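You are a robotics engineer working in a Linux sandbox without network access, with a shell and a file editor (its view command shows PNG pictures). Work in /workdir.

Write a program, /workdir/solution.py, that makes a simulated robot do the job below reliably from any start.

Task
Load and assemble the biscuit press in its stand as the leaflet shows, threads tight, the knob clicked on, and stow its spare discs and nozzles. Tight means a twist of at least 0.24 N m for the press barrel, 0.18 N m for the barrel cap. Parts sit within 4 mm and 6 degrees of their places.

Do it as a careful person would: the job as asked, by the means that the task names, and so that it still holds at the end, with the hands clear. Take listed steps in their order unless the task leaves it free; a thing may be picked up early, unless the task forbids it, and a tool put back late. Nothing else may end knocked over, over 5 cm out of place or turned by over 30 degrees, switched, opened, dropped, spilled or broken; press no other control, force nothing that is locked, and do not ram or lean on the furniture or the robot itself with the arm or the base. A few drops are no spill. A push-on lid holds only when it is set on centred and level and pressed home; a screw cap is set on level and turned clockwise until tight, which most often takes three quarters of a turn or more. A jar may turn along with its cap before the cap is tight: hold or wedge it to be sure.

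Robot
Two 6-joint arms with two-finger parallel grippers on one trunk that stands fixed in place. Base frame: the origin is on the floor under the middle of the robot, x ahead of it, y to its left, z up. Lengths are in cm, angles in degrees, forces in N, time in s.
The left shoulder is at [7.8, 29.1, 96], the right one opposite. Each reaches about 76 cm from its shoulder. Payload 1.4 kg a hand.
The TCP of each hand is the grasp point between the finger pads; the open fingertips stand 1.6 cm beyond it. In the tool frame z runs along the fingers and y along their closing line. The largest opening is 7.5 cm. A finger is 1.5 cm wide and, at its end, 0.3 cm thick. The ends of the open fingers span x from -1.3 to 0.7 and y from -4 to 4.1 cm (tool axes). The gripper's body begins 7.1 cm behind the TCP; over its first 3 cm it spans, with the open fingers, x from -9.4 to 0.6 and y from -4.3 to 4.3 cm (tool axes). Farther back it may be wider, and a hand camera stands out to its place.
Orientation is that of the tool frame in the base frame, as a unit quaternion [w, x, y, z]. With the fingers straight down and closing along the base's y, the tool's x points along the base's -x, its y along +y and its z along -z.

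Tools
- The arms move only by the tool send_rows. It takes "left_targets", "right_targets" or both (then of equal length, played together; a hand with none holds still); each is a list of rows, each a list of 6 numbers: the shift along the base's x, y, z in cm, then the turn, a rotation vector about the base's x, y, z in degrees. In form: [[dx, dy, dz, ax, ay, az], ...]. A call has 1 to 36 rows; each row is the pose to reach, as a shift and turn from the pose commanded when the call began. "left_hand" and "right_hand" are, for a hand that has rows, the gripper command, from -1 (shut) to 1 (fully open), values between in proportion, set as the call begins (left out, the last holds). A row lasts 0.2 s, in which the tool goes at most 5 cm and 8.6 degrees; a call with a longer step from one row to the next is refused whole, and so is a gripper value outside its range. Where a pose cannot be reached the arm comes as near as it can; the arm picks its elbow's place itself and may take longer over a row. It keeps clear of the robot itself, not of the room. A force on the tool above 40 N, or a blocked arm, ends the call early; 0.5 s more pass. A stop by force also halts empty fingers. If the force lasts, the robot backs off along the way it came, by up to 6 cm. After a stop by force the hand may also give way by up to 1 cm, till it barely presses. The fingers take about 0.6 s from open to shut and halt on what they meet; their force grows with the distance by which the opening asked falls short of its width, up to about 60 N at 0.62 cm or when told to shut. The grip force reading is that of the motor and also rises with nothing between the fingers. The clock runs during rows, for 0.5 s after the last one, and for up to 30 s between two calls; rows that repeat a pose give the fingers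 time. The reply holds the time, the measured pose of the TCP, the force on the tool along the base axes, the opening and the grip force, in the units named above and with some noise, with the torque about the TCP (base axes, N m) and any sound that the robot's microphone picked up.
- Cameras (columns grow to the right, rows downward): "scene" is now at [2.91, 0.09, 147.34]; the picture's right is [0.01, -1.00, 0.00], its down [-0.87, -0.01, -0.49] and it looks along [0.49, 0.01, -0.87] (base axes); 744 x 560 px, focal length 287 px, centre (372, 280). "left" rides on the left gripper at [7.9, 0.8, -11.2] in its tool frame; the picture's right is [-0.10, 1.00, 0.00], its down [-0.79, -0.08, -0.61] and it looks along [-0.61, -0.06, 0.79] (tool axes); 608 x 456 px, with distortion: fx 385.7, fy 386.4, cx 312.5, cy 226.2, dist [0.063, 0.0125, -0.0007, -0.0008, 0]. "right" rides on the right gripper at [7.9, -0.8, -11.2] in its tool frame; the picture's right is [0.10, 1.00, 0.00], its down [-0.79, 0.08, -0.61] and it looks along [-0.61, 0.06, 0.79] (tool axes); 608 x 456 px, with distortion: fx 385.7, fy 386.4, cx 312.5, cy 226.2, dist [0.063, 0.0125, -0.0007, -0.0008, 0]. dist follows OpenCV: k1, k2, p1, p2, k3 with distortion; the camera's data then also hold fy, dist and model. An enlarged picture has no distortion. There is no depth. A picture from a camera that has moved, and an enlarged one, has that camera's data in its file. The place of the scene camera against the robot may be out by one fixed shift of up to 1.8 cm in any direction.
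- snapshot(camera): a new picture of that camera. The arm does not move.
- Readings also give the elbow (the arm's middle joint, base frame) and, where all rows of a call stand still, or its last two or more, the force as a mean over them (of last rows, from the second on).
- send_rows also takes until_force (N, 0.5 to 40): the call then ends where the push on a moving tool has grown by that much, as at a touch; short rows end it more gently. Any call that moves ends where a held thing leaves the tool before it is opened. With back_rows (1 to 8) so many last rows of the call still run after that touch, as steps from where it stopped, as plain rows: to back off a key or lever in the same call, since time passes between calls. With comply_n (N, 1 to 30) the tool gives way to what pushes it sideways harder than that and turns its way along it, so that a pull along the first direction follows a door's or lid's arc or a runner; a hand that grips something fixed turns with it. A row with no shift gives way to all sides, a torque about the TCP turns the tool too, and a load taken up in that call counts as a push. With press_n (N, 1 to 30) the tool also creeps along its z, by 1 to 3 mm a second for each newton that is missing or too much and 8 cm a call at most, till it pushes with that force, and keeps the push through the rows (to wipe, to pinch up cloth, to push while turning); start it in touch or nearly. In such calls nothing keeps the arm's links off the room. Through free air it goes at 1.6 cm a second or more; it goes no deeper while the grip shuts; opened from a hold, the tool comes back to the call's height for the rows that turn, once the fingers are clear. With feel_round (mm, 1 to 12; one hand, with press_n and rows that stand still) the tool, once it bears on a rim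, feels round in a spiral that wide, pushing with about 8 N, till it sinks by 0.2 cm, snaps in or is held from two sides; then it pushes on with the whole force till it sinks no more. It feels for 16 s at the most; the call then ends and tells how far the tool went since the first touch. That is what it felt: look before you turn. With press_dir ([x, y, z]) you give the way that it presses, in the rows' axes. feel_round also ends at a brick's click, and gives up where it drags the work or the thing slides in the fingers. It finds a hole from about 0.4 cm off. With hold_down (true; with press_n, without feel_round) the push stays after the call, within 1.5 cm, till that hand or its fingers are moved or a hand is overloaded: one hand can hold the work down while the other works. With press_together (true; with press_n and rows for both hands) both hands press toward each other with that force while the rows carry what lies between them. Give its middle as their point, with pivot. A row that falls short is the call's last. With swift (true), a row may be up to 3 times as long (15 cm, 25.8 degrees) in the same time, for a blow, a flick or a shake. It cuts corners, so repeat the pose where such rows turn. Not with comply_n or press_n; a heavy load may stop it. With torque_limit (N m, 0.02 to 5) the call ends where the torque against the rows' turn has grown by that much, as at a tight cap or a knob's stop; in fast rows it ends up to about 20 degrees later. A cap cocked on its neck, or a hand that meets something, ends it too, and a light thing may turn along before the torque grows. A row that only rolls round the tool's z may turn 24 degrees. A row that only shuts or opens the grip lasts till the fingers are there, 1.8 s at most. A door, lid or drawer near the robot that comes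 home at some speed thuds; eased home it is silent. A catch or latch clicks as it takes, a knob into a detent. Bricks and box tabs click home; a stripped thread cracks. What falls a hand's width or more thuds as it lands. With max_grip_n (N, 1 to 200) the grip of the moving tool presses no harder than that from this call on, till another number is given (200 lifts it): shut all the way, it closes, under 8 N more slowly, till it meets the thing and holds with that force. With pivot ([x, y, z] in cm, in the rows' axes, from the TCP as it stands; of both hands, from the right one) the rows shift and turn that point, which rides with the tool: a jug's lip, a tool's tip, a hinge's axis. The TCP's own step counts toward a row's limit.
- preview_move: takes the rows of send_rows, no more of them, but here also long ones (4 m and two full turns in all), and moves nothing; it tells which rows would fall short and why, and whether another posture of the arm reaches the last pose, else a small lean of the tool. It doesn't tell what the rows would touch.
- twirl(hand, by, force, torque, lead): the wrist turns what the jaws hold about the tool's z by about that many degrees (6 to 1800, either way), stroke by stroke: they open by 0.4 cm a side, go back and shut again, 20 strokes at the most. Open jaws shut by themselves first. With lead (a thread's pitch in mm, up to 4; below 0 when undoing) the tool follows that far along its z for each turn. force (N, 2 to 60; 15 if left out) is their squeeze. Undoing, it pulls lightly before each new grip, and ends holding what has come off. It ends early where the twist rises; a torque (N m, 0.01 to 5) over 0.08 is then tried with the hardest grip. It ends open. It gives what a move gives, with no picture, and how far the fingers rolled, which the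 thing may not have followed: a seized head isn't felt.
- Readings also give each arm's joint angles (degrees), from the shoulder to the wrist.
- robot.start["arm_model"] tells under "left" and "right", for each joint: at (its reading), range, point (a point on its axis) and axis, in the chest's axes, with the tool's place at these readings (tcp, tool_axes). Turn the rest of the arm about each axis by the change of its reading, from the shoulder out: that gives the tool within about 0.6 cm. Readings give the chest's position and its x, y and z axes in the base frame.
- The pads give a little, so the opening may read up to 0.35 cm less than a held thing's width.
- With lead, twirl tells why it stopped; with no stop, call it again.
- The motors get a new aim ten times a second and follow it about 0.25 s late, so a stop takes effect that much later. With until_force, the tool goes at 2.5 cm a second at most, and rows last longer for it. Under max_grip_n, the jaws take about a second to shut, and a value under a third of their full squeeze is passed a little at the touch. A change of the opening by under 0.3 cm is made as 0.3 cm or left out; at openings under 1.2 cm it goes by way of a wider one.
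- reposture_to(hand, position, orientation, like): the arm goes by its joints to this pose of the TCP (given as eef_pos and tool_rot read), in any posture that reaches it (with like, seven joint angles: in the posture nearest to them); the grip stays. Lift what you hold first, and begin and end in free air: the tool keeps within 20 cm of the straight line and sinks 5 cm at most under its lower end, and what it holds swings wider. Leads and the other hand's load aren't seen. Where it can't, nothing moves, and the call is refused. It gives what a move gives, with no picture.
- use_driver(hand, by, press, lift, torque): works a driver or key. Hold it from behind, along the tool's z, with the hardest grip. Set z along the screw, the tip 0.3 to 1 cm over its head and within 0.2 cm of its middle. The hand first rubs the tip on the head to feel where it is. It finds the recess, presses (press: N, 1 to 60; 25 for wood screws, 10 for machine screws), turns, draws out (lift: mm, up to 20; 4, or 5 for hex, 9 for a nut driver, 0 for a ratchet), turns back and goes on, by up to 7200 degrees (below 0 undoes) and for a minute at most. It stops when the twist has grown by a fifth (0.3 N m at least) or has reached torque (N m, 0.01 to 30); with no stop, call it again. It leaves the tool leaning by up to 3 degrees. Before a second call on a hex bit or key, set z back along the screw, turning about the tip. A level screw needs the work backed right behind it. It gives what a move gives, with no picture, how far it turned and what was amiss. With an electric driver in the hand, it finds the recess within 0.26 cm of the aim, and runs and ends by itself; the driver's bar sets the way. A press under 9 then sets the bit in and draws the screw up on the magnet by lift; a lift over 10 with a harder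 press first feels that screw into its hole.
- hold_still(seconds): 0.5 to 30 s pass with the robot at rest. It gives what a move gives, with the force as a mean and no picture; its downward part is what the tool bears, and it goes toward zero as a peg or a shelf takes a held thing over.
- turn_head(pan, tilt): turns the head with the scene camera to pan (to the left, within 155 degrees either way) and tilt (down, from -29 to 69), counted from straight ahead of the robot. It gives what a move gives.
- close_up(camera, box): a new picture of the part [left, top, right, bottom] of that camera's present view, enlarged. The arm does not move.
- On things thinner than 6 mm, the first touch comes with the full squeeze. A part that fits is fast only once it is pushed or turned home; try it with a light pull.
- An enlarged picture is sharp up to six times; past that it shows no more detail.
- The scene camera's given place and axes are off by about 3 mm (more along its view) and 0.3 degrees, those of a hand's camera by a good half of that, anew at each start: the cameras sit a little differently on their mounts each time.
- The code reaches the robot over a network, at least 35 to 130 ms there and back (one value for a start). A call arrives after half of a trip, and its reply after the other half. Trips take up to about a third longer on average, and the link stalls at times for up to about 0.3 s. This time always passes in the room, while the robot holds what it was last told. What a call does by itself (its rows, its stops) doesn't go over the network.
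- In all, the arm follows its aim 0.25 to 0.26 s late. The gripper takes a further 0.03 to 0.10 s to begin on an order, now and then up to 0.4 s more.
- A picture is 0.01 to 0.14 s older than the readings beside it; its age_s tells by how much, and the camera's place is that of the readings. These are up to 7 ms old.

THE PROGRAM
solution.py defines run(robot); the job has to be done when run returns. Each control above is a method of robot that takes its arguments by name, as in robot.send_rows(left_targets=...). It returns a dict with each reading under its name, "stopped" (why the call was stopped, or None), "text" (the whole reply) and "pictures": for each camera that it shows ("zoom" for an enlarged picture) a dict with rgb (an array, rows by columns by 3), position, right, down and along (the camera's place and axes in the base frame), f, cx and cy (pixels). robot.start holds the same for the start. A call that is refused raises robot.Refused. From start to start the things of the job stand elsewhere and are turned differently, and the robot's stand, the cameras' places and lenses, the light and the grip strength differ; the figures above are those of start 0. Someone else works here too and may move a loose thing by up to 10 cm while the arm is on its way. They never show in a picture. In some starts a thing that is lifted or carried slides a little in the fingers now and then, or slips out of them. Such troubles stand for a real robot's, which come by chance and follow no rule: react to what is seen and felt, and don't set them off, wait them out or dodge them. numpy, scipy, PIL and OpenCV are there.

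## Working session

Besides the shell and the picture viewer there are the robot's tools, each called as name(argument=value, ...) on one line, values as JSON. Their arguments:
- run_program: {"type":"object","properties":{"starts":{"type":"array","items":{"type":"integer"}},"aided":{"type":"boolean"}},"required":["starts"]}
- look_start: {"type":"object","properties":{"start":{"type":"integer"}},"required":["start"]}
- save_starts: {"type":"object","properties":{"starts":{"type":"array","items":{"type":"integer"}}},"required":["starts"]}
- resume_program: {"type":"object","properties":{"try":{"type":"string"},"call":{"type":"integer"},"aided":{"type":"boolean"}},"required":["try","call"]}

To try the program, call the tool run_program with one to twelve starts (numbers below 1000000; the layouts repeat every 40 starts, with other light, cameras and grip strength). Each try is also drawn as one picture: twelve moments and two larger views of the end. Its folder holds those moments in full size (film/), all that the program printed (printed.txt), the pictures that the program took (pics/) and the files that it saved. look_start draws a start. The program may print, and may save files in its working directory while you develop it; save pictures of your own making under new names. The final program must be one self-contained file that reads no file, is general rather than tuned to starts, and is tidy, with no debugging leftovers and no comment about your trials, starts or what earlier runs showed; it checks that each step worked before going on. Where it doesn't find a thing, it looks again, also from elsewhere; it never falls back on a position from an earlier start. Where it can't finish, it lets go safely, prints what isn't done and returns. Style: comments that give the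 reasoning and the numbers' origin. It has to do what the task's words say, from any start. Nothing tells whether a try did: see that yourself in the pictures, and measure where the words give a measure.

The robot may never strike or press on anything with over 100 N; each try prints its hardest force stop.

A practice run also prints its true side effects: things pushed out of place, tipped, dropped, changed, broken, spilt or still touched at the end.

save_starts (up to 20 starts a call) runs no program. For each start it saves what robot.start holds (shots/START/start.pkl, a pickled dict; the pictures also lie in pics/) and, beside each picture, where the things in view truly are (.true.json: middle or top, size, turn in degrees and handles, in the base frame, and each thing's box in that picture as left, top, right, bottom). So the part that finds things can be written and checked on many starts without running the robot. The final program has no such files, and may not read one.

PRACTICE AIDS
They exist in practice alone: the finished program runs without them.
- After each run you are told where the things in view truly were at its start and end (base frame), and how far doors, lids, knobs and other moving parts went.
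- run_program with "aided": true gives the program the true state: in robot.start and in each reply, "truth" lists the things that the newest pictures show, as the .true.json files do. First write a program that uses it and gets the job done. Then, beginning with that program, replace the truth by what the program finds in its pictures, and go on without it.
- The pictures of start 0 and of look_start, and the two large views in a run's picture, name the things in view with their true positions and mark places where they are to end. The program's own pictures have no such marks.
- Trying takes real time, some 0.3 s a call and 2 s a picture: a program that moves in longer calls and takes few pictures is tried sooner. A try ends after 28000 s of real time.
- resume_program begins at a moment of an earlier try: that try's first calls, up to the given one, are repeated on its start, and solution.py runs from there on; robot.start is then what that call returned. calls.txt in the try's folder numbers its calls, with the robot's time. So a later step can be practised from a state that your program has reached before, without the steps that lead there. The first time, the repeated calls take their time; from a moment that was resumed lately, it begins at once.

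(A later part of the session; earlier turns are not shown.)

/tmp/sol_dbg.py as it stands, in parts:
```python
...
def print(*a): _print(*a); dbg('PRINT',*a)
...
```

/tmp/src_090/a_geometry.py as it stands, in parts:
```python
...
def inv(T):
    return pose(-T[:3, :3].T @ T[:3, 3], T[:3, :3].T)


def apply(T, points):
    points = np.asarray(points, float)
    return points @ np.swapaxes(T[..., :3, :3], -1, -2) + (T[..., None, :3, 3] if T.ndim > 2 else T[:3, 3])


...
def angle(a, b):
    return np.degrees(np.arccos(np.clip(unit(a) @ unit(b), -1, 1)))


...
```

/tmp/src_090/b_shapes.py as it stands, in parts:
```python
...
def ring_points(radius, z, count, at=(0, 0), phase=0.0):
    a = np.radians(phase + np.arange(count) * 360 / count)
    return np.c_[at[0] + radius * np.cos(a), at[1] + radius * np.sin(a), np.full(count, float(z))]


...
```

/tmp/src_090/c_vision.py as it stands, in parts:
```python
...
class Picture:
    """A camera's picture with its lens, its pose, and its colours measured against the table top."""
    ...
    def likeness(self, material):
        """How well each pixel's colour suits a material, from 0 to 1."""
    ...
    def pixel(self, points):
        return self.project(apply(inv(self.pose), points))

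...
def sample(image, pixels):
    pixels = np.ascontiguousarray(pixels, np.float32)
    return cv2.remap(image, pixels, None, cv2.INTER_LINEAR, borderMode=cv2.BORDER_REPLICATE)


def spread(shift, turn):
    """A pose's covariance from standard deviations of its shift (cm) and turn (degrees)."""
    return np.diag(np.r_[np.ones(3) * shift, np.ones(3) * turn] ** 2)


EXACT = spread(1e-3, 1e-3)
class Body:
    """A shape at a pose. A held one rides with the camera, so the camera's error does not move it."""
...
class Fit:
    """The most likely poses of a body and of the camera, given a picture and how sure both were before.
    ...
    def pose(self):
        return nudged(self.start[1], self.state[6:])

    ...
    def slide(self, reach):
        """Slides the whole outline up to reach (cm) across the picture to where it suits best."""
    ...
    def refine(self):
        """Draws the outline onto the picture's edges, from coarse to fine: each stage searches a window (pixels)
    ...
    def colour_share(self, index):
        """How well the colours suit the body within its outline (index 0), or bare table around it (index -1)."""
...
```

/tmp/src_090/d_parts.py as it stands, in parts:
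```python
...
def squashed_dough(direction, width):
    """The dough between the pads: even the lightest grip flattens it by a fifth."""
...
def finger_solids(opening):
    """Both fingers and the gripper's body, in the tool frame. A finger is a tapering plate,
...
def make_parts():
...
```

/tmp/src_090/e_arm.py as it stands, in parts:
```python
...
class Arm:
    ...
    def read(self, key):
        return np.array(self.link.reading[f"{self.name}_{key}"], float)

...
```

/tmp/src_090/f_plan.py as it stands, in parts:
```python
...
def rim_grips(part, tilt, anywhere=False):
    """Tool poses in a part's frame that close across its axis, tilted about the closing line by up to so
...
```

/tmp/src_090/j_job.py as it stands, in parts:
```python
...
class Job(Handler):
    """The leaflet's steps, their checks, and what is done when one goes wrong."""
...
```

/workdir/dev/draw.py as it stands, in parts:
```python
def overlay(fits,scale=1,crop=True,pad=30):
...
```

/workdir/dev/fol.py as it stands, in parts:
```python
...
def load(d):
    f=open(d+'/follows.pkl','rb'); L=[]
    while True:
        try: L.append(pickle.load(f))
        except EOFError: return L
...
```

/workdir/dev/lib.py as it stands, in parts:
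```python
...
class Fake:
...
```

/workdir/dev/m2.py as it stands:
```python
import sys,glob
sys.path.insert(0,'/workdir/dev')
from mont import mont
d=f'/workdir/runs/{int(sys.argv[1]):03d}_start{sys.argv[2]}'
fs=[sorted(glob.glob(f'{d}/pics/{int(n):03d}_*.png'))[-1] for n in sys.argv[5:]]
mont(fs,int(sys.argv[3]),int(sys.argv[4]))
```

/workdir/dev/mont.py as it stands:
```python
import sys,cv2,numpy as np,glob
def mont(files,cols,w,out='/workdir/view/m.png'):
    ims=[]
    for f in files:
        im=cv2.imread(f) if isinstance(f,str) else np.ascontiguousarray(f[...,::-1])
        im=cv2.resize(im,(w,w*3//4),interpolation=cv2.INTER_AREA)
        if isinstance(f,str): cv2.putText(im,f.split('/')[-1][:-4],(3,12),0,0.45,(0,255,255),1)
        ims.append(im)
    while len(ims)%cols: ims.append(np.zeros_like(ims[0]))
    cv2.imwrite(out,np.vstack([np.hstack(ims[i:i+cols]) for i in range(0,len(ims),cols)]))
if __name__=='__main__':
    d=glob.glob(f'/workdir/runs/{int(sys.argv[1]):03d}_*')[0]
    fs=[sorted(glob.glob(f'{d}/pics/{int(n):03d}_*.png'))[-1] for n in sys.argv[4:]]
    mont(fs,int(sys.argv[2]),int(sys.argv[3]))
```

run_program(starts=[252,276,278,256])

```text
start 252: the program ran to its end; ended at 1755 s after 931 calls; force stops 0; side effects: none; picture: runs/090_start252/film.png
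truly, at the start (base frame, cm): press stand middle [53.5, -7.6, 74.9], turned -83.0 degrees; six-sided end ring middle [70.8, 20.1, 73.8], turned 93.0 degrees; pattern disc middle [51.1, -26.1, 75.4], turned -107.0 degrees; pattern disc middle [50.9, -33.6, 76.4], turned -107.0 degrees; pattern disc middle [46.7, -32.4, 76.4], turned -107.0 degrees; chilled dough roll middle [41.2, 0.3, 75.9], turned 92.0 degrees; plunger middle [56.1, 13.2, 77.6], turned 69.0 degrees; piping nozzle middle [38.3, -15.9, 74.9], turned 35.0 degrees; piping nozzle middle [60.6, -21.8, 74.9], turned 72.0 degrees; press barrel middle [55.5, 29.1, 75.3], turned 84.0 degrees; barrel cap middle [47.3, 17.3, 73.7], turned -111.0 degrees; plunger knob middle [38.1, 23.4, 74.4], turned 178.0 degrees; saucer middle [41.2, 0.3, 73.6], turned 92.0 degrees; pineapple biscuit middle [37.3, 43.6, 74.5], turned -70.0 degrees; pineapple biscuit middle [43.2, 43.6, 74.5], turned 170.0 degrees; drying block middle [50.0, -29.7, 74.4], turned -107.0 degrees
truly, at the end (base frame, cm): press stand middle [52.9, -7.8, 74.9], turned -88.0 degrees; six-sided end ring middle [52.7, -2.0, 76.0], turned 89.0 degrees; pattern disc middle [52.7, -2.1, 75.8], turned -172.0 degrees; pattern disc middle [50.5, -10.6, 77.4], turned -87.0 degrees; pattern disc middle [55.3, -10.4, 77.4], turned -86.0 degrees; chilled dough roll middle [52.8, -1.9, 78.5], turned 58.0 degrees; plunger middle [52.6, -2.0, 85.6], turned 59.0 degrees; piping nozzle middle [55.7, -16.0, 77.1], turned 47.0 degrees; piping nozzle middle [50.9, -16.2, 77.1], turned 103.0 degrees; press barrel middle [52.7, -2.0, 81.0], turned -156.0 degrees; barrel cap middle [52.7, -2.0, 85.8], turned -160.0 degrees; plunger knob middle [52.6, -2.0,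 90.5], turned -131.0 degrees; pineapple biscuit middle [37.3, 49.5, 74.5], turned -110.0 degrees; pineapple biscuit middle [37.3, 43.6, 74.5], turned -70.0 degrees; pineapple biscuit middle [37.3, 55.4, 74.5], turned -150.0 degrees; biscuit sheet middle [40.3, 49.5, 73.4], turned -90.0 degrees
At the cap: the stand turns along.
The press is assembled.

start 276: the program ran to its end; ended at 1491 s after 756 calls; force stops 0; side effects: none; picture: runs/090_start276/film.png
truly, at the start (base frame, cm): press stand middle [48.3, 3.5, 74.9], turned 103.0 degrees; six-sided end ring middle [34.4, 24.9, 73.8], turned 137.0 degrees; pattern disc middle [41.7, -16.0, 75.4], turned -69.0 degrees; pattern disc middle [46.3, -22.1, 76.4], turned -69.0 degrees; pattern disc middle [42.1, -23.7, 76.4], turned -69.0 degrees; chilled dough roll middle [32.1, 7.4, 75.9], turned 79.0 degrees; plunger middle [44.3, 21.9, 77.6], turned 94.0 degrees; piping nozzle middle [31.6, -3.0, 74.9], turned 124.0 degrees; piping nozzle middle [52.8, -15.6, 74.9], turned -147.0 degrees; press barrel middle [50.1, 33.0, 75.3], turned -64.0 degrees; barrel cap middle [40.2, 37.6, 73.7], turned -26.0 degrees; plunger knob middle [30.8, 35.6, 74.4], turned -25.0 degrees; drying block middle [43.1, -19.6, 74.4], turned -69.0 degrees; saucer middle [32.1, 7.4, 73.6], turned 79.0 degrees; pineapple biscuit middle [32.4, 53.6, 74.5], turned -70.0 degrees; leaflet middle [67.3, -0.8, 86.3], turned -91.0 degrees
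truly, at the end (base frame, cm): press stand middle [48.3, 3.5, 74.9], turned 103.0 degrees; six-sided end ring middle [49.7, -2.2, 76.0], turned 163.0 degrees; pattern disc middle [49.6, -2.2, 75.8], turned -36.0 degrees; pattern disc middle [49.9, 6.6, 77.4], turned -74.0 degrees; pattern disc middle [45.3, 5.3, 77.4], turned -76.0 degrees; chilled dough roll middle [49.9, -2.2, 78.5], turned 72.0 degrees; plunger middle [49.7, -2.3, 85.6], turned 98.0 degrees; piping nozzle middle [44.1, 10.9, 77.1], turned 151.0 degrees; piping nozzle middle [48.8, 12.1, 77.1], turned -106.0 degrees; press barrel middle [49.7, -2.2, 81.0], turned 85.0 degrees; barrel cap middle [49.7, -2.2, 85.8], turned -32.0 degrees; plunger knob middle [49.7, -2.3, 90.5], turned -16.0 degrees; pineapple biscuit middle [32.4, 53.6, 74.5], turned -70.0 degrees; pineapple biscuit middle [32.4, 59.5, 74.5], turned -110.0 degrees; pineapple biscuit middle [38.2, 53.6, 74.5], turned 170.0 degrees; biscuit sheet middle [35.3, 59.5, 73.4], turned -90.0 degrees
The press is assembled.

start 278: the program ran to its end; ended at 3585 s after 903 calls; force stops 0; side effects: none; picture: runs/090_start278/film.png
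truly, at the start (base frame, cm): press stand middle [54.3, -6.8, 74.9], turned -79.0 degrees; six-sided end ring middle [38.3, -8.5, 73.8], turned 123.0 degrees; pattern disc middle [46.4, -27.2, 75.4], turned -98.0 degrees; pattern disc middle [47.4, -34.8, 76.4], turned -98.0 degrees; pattern disc middle [43.0, -34.1, 76.4], turned -98.0 degrees; chilled dough roll middle [39.1, 1.4, 75.9], turned 90.0 degrees; plunger middle [45.4, 29.5, 77.6], turned 105.0 degrees; piping nozzle middle [35.9, -17.1, 74.9], turned -16.0 degrees; press barrel middle [50.3, 11.9, 75.3], turned -146.0 degrees; barrel cap middle [37.6, 26.3, 73.7], turned 137.0 degrees; plunger knob middle [59.3, 26.6, 74.4], turned -168.0 degrees; saucer middle [39.1, 1.4, 73.6], turned 90.0 degrees; drying block middle [45.8, -31.0, 74.4], turned -98.0 degrees; leaflet middle [74.2, -5.2, 86.3], turned -90.0 degrees
truly, at the end (base frame, cm): press stand middle [54.3, -6.8, 74.9], turned -79.0 degrees; six-sided end ring middle [62.5, 3.2, 75.8], turned 7.0 degrees; pattern disc middle [47.4, -34.8, 76.4], turned -98.0 degrees; pattern disc middle [43.0, -34.1, 76.4], turned -98.0 degrees; chilled dough roll middle [62.3, -9.1, 74.7], turned 95.0 degrees; plunger middle [52.5, -1.5, 79.8], turned 36.0 degrees; piping nozzle middle [59.4, -26.6, 74.9], turned 31.0 degrees; piping nozzle middle [35.9, -17.1, 74.9], turned -16.0 degrees; press barrel middle [62.9, -1.7, 75.5], turned -177.0 degrees; barrel cap middle [59.5, 1.4, 77.2], turned 167.0 degrees; plunger knob middle [59.3, 26.6, 74.4], turned -168.0 degrees; pineapple biscuit middle [37.4, 49.5, 74.5], turned -110.0 degrees; pineapple biscuit middle [37.4, 43.6, 74.5], turned -70.0 degrees; pineapple biscuit middle [37.4, 55.4, 74.5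], turned -150.0 degrees; biscuit sheet middle [40.3, 49.5, 73.4], turned -90.0 degrees; pineapple biscuit middle [43.2, 49.5, 74.5], turned 130.0 degrees
At the plunger: the left hand does not get where it should.
At the cap: the cap is not seen in its place.
At the cap: no hand can take the cap where it lies.
At the cap: there is no clear way for the right arm.
At the cap: there is no clear way for the left arm.
At the cap: there is no clear way for the right arm.
At the cap: there is no clear way for the left arm.
At the cap: there is no clear way for the left arm.
At the cap: there is no clear way for the left arm.
At the cap: there is no clear way for the left arm.
At the cap: the cap is nowhere to be seen.
Not done: cap, knob, blue disc, yellow disc, first nozzle, second nozzle.

start 256: the program ran to its end; ended at 1371 s after 669 calls; force stops 0; side effects: none; picture: runs/090_start256/film.png
truly, at the start (base frame, cm): press stand middle [39.6, 1.6, 74.9], turned -91.0 degrees; six-sided end ring middle [28.2, 22.8, 73.8], turned -101.0 degrees; pattern disc middle [38.0, -14.8, 75.4], turned -83.0 degrees; pattern disc middle [41.0, -21.8, 76.4], turned -83.0 degrees; pattern disc middle [36.6, -22.3, 76.4], turned -83.0 degrees; chilled dough roll middle [24.9, 12.1, 75.9], turned 106.0 degrees; plunger middle [24.2, -10.4, 77.6], turned 153.0 degrees; piping nozzle middle [26.4, -31.2, 74.9], turned -93.0 degrees; piping nozzle middle [57.5, -27.4, 74.9], turned 76.0 degrees; press barrel middle [24.3, 36.8, 75.3], turned 128.0 degrees; barrel cap middle [40.1, 23.2, 73.7], turned -137.0 degrees; plunger knob middle [34.2, 38.6, 74.4], turned -132.0 degrees; saucer middle [24.9, 12.1, 73.6], turned 106.0 degrees; drying block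 middle [38.5, -18.6, 74.4], turned -83.0 degrees; leaflet middle [56.1, -1.4, 86.3], turned -90.0 degrees; pineapple biscuit middle [28.2, 48.6, 74.5], turned 170.0 degrees
truly, at the end (base frame, cm): press stand middle [39.6, 1.6, 74.9], turned -91.0 degrees; six-sided end ring middle [39.7, 7.4, 76.0], turned -93.0 degrees; pattern disc middle [39.7, 7.3, 75.8], turned -74.0 degrees; pattern disc middle [37.3, -0.8, 77.4], turned -94.0 degrees; pattern disc middle [41.8, -0.9, 77.4], turned -89.0 degrees; chilled dough roll middle [39.8, 7.4, 78.5], turned 31.0 degrees; plunger middle [39.6, 7.4, 85.6], turned -167.0 degrees; piping nozzle middle [41.8, -6.9, 77.1], turned -153.0 degrees; piping nozzle middle [37.1, -6.6, 77.1], turned 125.0 degrees; press barrel middle [39.7, 7.4, 81.0], turned 62.0 degrees; barrel cap middle [39.7, 7.4, 85.8], turned 175.0 degrees; plunger knob middle [39.6, 7.4, 90.5], turned -156.0 degrees; pineapple biscuit middle [22.3, 48.6, 74.5], turned -70.0 degrees; pineapple biscuit middle [28.2, 48.6, 74.5], turned 170.0 degrees; pineapple biscuit middle [22.3, 54.5, 74.5], turned -110.0 degrees; pineapple biscuit middle [28.2, 54.5, 74.5], turned 130.0 degrees
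At the cap: the cap is not where it was.
The press is assembled.
```

```bash
cd /workdir; ls -l --time-style=full-iso runs/090_start*/film.png runs/090_start*/solution.py | awk '{print $7,$9}'; python3 - <<'E'
import re,glob
s=278
calls=[l.split() for l in open(f'runs/090_start{s}/calls.txt')]
shots=[c for c in calls if c[3] in('snapshot','close_up')]
pics=sorted([f.split('/')[-1][:-4] for f in glob.glob(f'runs/090_start{s}/pics/*.png')],key=lambda n:int(n.split('_')[0]))[3:]
z=[(c[0],c[1],p) for c,p in zip(shots,pics)]
idx=[i for i,x in enumerate(z) if 'zoom' in x[2] and 'zoom' not in z[i-1][2]]
for i in idx[1:3]: print([ (a,b,p) for a,b,p in z[max(i-14,0):i+1]])
L=[p.split('_')[0] for a,b,p in z[idx[1]-6:idx[2]+1] if 'zoom' not in p]
open('/tmp/L','w').write(' '.join(L))
E
python3 dev/m2.py 90 278 5 320 $(cat /tmp/L)
```

```text
00:00:00.000000000 runs/090_start252/film.png
11:56:53.665245573 runs/090_start252/solution.py
00:00:00.000000000 runs/090_start256/film.png
11:56:51.999835322 runs/090_start256/solution.py
00:00:00.000000000 runs/090_start276/film.png
11:56:55.664638734 runs/090_start276/solution.py
00:00:00.000000000 runs/090_start278/film.png
11:56:53.740169657 runs/090_start278/solution.py
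[('305', '599.6', '349_right'), ('308', '604.4', '353_right'), ('311', '608.8', '356_right'), ('319', '624.2', '364_right'), ('324', '632.6', '369_right'), ('340', '660.4', '386_right'), ('344', '667.5', '390_right'), ('347', '674.0', '394_right'), ('354', '688.7', '401_left'), ('357', '694.1', '404_left'), ('361', '699.8', '408_left'), ('366', '711.0', '414_left'), ('377', '731.5', '425_left'), ('394', '762.8', '443_left'), ('405', '781.8', '454_zoom')]
[('430', '849.0', '480_left'), ('436', '862.0', '487_left'), ('444', '875.9', '495_left'), ('467', '916.9', '519_left'), ('470', '928.0', '522_right'), ('476', '941.0', '528_left'), ('479', '946.0', '532_left'), ('482', '950.4', '535_left'), ('487', '962.7', '540_left'), ('493', '973.1', '546_left'), ('496', '976.5', '549_left'), ('516', '1011.0', '570_left'), ('519', '1022.2', '573_right'), ('521', '1027.9', '575_right'), ('525', '1035.8', '579_zoom')]
```

View /workdir/view/m.png

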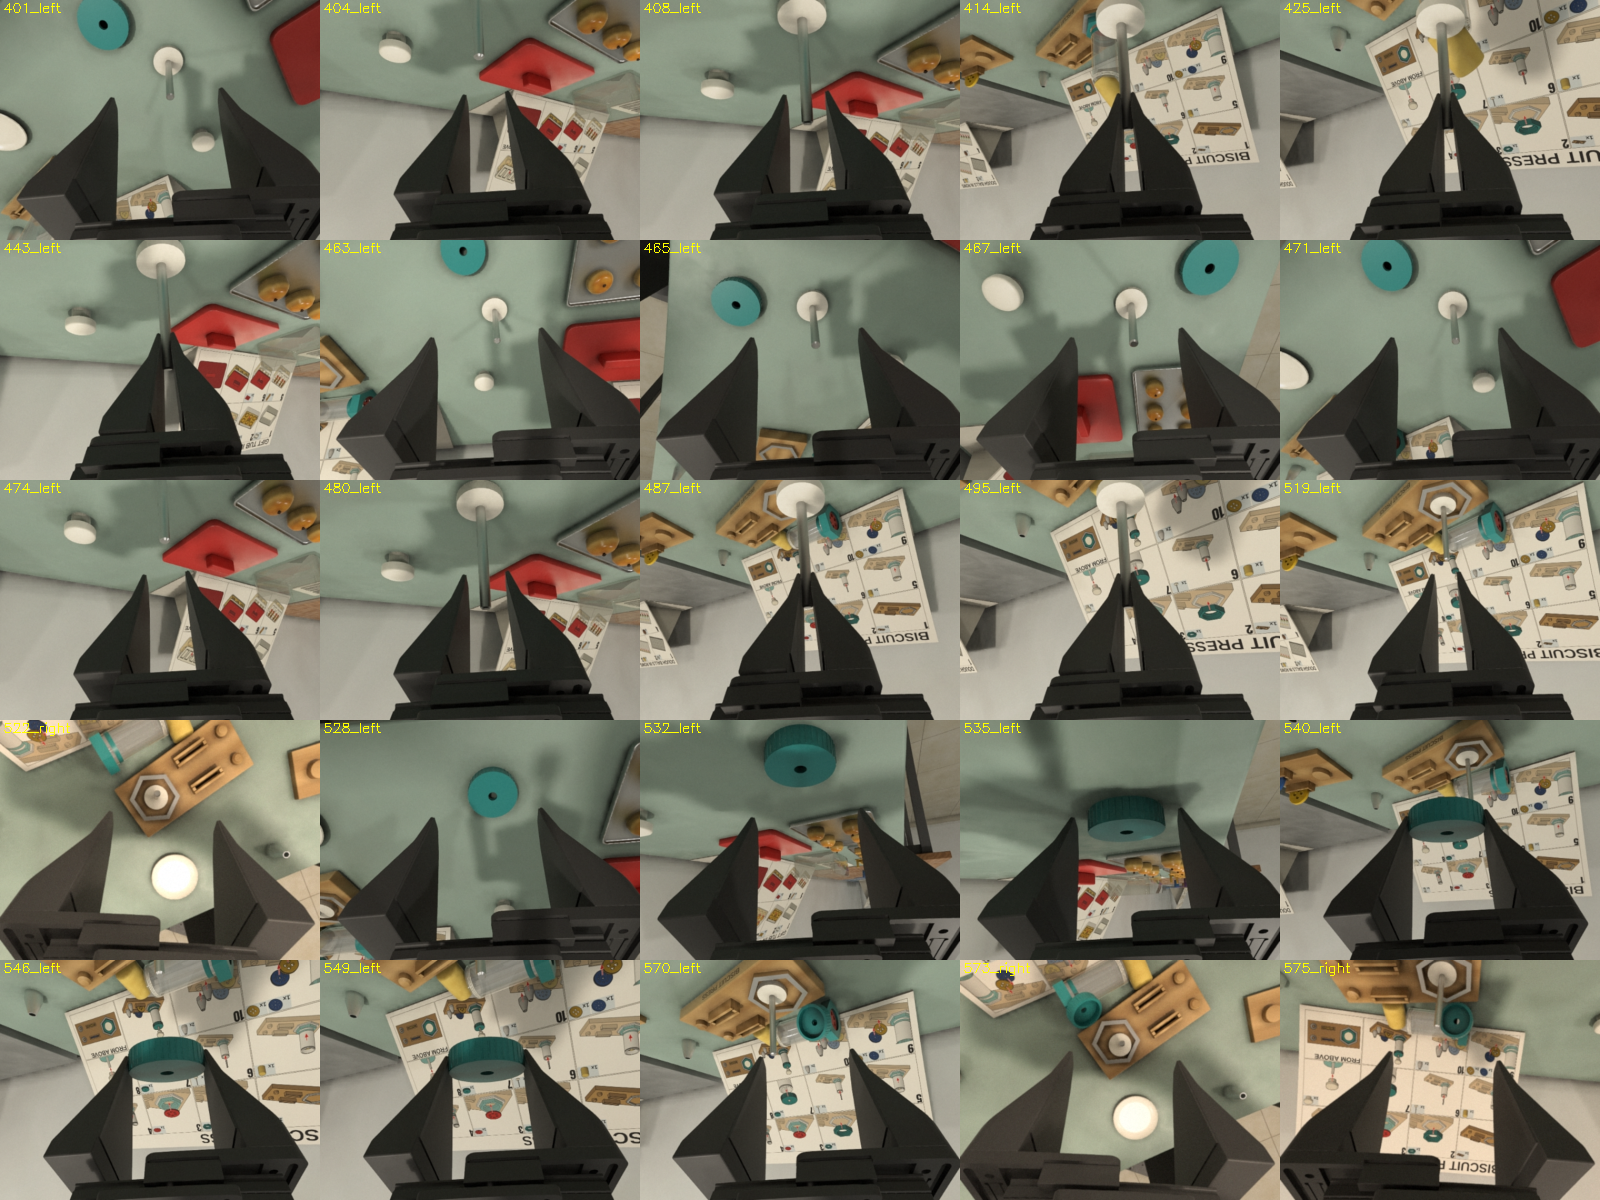

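```bash
cd /workdir; python3 dev/m2.py 90 278 4 400 349 353 356 364 369 386 390 394; cp view/m.png view/a.png; sed -n 305,348p runs/090_start278/calls.txt | awk '{printf "%s:%s:%s ", $1,$2,substr($4,1,4)} END{print ""}'; for n in 356 364 369 386 390 394; do python3 -c "
import json;j=json.load(open('runs/090_start278/pics/${n}_right.json'));print($n,j['position'],j['along'])"; done;  python3 - <<'E'
import re,glob
s=252
pics=sorted([f.split('/')[-1][:-4] for f in glob.glob(f'runs/090_start{s}/pics/*.png')],key=lambda n:int(n.split('_')[0]))[3:]
print([p for p in pics if 350<int(p.split('_')[0])<480])
E
```

```text
305:599.6:snap 306:601.2:send 307:604.4:send 308:604.4:snap 309:606.3:send 310:608.7:send 311:608.8:snap 312:610.5:send 313:612.1:send 314:613.7:send 315:615.2:send 316:618.8:send 317:621.4:send 318:624.0:send 319:624.2:snap 320:627.4:send 321:629.2:send 322:630.8:send 323:632.5:send 324:632.6:snap 325:634.5:send 326:636.0:send 327:637.6:send 328:639.2:send 329:640.8:send 330:642.4:send 331:644.0:send 332:645.7:send 333:647.3:send 334:649.7:send 335:651.5:send 336:653.7:send 337:655.7:send 338:657.9:send 339:660.3:send 340:660.4:snap 341:662.8:send 342:665.4:send 343:667.4:send 344:667.5:snap 345:672.5:send 346:673.9:send 347:674.0:snap 348:674.9:repo 
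356 [32.84, -9.52, 83.14] [0.4344, 0.8285, -0.3533]
364 [32.56, -9.17, 97.96] [0.7903, 0.5099, -0.3398]
369 [42.22, -7.73, 96.47] [0.7885, 0.509, -0.3454]
386 [42.12, -7.74, 93.58] [0.7905, 0.5186, -0.3258]
390 [33.83, -12.87, 97.8] [0.7875, 0.5133, -0.3411]
394 [50.64, 0.11, 107.0] [-0.0982, 0.0274, -0.9947]
['357_right', '368_right', '379_right', '380_right', '387_right', '390_right', '397_right', '404_right', '410_right', '420_right', '424_right', '427_right', '435_left', '438_left', '442_left', '447_left', '452_left', '473_left', '478_left']
```

View /workdir/view/a.png

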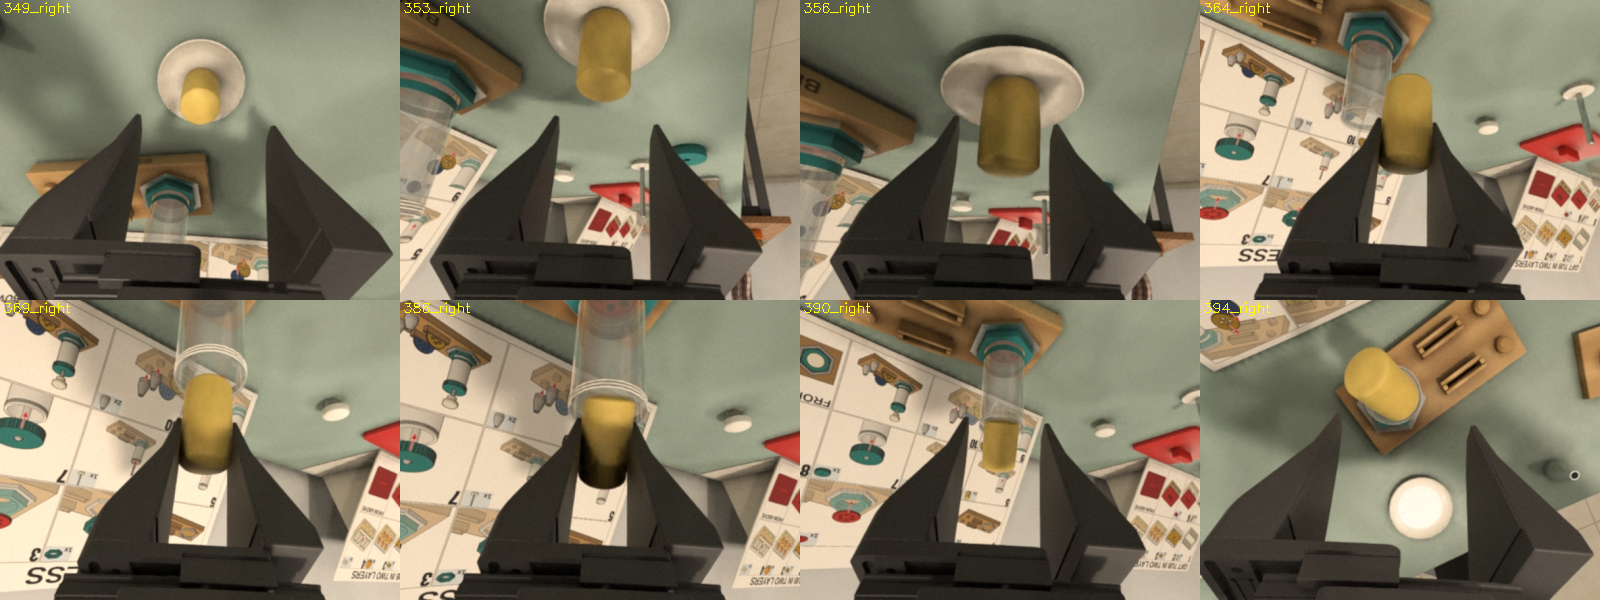

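```bash
cd /workdir; cat > dev/t278.py <<'E'
exec(open('/workdir/dev/lib.py').read())
def shot(run,n,cam='right'):
    j=json.load(open(f'/workdir/runs/{run}/pics/{n}_{cam}.json')); j['rgb']=cv2.imread(f'/workdir/runs/{run}/pics/{n}_{cam}.png')[...,::-1].copy(); return j
J=Job(Fake(38)); arm=J.arms[1]; P=make_parts(); ims=[]
for run,h,ns in (('090_start278','349',('364','369','386')),('090_start252','387',('404','410','420')),('089_start238','333',('346','350','361'))):
    hue=Picture(shot(run,h)).table_hue; hold=None
    for n in ns:
        pic=Picture(shot(run,n),hue); cam=pic.pose.copy()
        if hold is None:
            pic.pose=arm.mount; mount=Fit(pic,Body(finger_solids(2.75),pose()),EXACT,[],spread(0.16,0.15)).slide(0.6).refine().camera; pic.pose=cam
            tool=cam@inv(mount); g=rim_grips(P['dough'],30)[0][:9]; hold=inv(min(g,key=lambda g:angle((tool@inv(g))[:3,2],Z)))
        tool=cam@inv(mount); axes=block_diag(*[tool[:3,:3]]*2)
        firm=axes@spread((0.15,0.1,0.1),(0.7,1.5,0.7))@axes.T; slid=axes@spread((0.6,0.2,0.6),(2,6,2))@axes.T
        shape=Body(squashed_dough(hold[1,:3],2.83),tool@hold,True); oth=[Body(finger_solids(2.75),tool,True)]
        near=Fit(pic,shape,firm,oth).refine(); far=Fit(pic,shape,slid,oth).slide(1.2).refine(); f=far if far.score>1.4*near.score+0.01 else near
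        # colour just beyond the top end, and in the foot
        def col(z): 
            pts=apply(tool@hold,ring_points(0.7,z,8)); return sample(pic.likeness('dough'),pic.pixel(pts)[None])[0].mean()
        print(run,n,'near',round(near.score,2),near.state[6:],'far',round(far.score,2),far.state[6:],'col',round(near.colour_share(0),2))
        ims.append(overlay([near,far],1,crop=False)); hold=inv(tool)@f.pose
mont([np.ascontiguousarray(i[40:340,110:510]) for i in ims],3,480)
E
python3 dev/t278.py; grep -h "gauge dough" runs/0[5-8]*/dbg.txt | cut -d' ' -f4-12 | tr -d '[]' | awk '{printf "%s/%s/%s ", substr($1,1,1),$3,$7} END{print ""}'
```

```text
090_start278 364 near 0.51 [ 0.05  0.05 -0.01 -0.72 -0.26 -0.38] far 0.48 [ 0.09  0.06 -0.03 -0.65 -0.29 -2.37] col 0.94
090_start278 369 near 0.42 [-0.    0.   -0.01 -0.44 -0.02 -0.17] far 0.4 [ 0.02  0.   -0.02 -0.45 -0.03 -2.14] col 0.94
090_start278 386 near 0.15 [-0.18 -0.09  0.07  0.2  -1.01 -0.02] far 0.3 [ 0.02  0.24  0.83 -0.27  0.59 -0.71] col 0.76
090_start252 404 near 0.53 [ 0.18  0.14 -0.04 -1.36 -0.18 -0.31] far 0.53 [ 0.21  0.15 -0.06 -1.53 -0.19 -1.67] col 0.93
090_start252 410 near 0.5 [ 0.04 -0.   -0.02 -0.67 -0.44 -0.27] far 0.48 [ 0.03 -0.02 -0.02 -0.58 -0.5  -2.01] col 0.94
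090_start252 420 near 0.23 [-0.03 -0.02 -0.02  0.18 -0.65  0.05] far 0.28 [-0.63 -0.45  1.94 -3.46 10.28  2.12] col 0.73
089_start238 346 near 0.27 [ 0.05  0.02  0.09 -0.12 -0.03  0.23] far 0.24 [ 0.11  0.12  0.07  0.41 -0.18 -0.63] col 0.94
089_start238 350 near 0.24 [-0.04  0.08  0.02  0.25 -0.57 -0.21] far 0.23 [-0.05  0.03  0.03 -0.03 -0.99 -1.09] col 0.94
089_start238 361 near 0.15 [-0.03 -0.01 -0.    1.26 -0.76 -0.32] far 0.15 [ 0.08  0.04 -0.03  1.67 -1.64 -2.18] col 0.67
T/0.41/10.85 T/0.48/10.86 T/0.44/10.98 T/0.46/10.73 T/0.42/10.94 T/0.47/10.85 T/0.51/10.96 T/0.51/10.95 T/0.49/11.05 T/0.58/10.95 T/0.45/11.01 T/0.44/ T/0.52/11.01 T/0.53/10.58 T/0.62/10.65 T/0.49/11. T/0.38/10.93 T/0.40/11.13 T/0.50/10.7 T/0.60/10.95 T/0.44/10.98 T/0.43/10.92 T/0.57/10.83 T/0.45/10.85 T/0.39/11. T/0.54/11.01 T/0.41/10.75 T/0.50/10.97 
```

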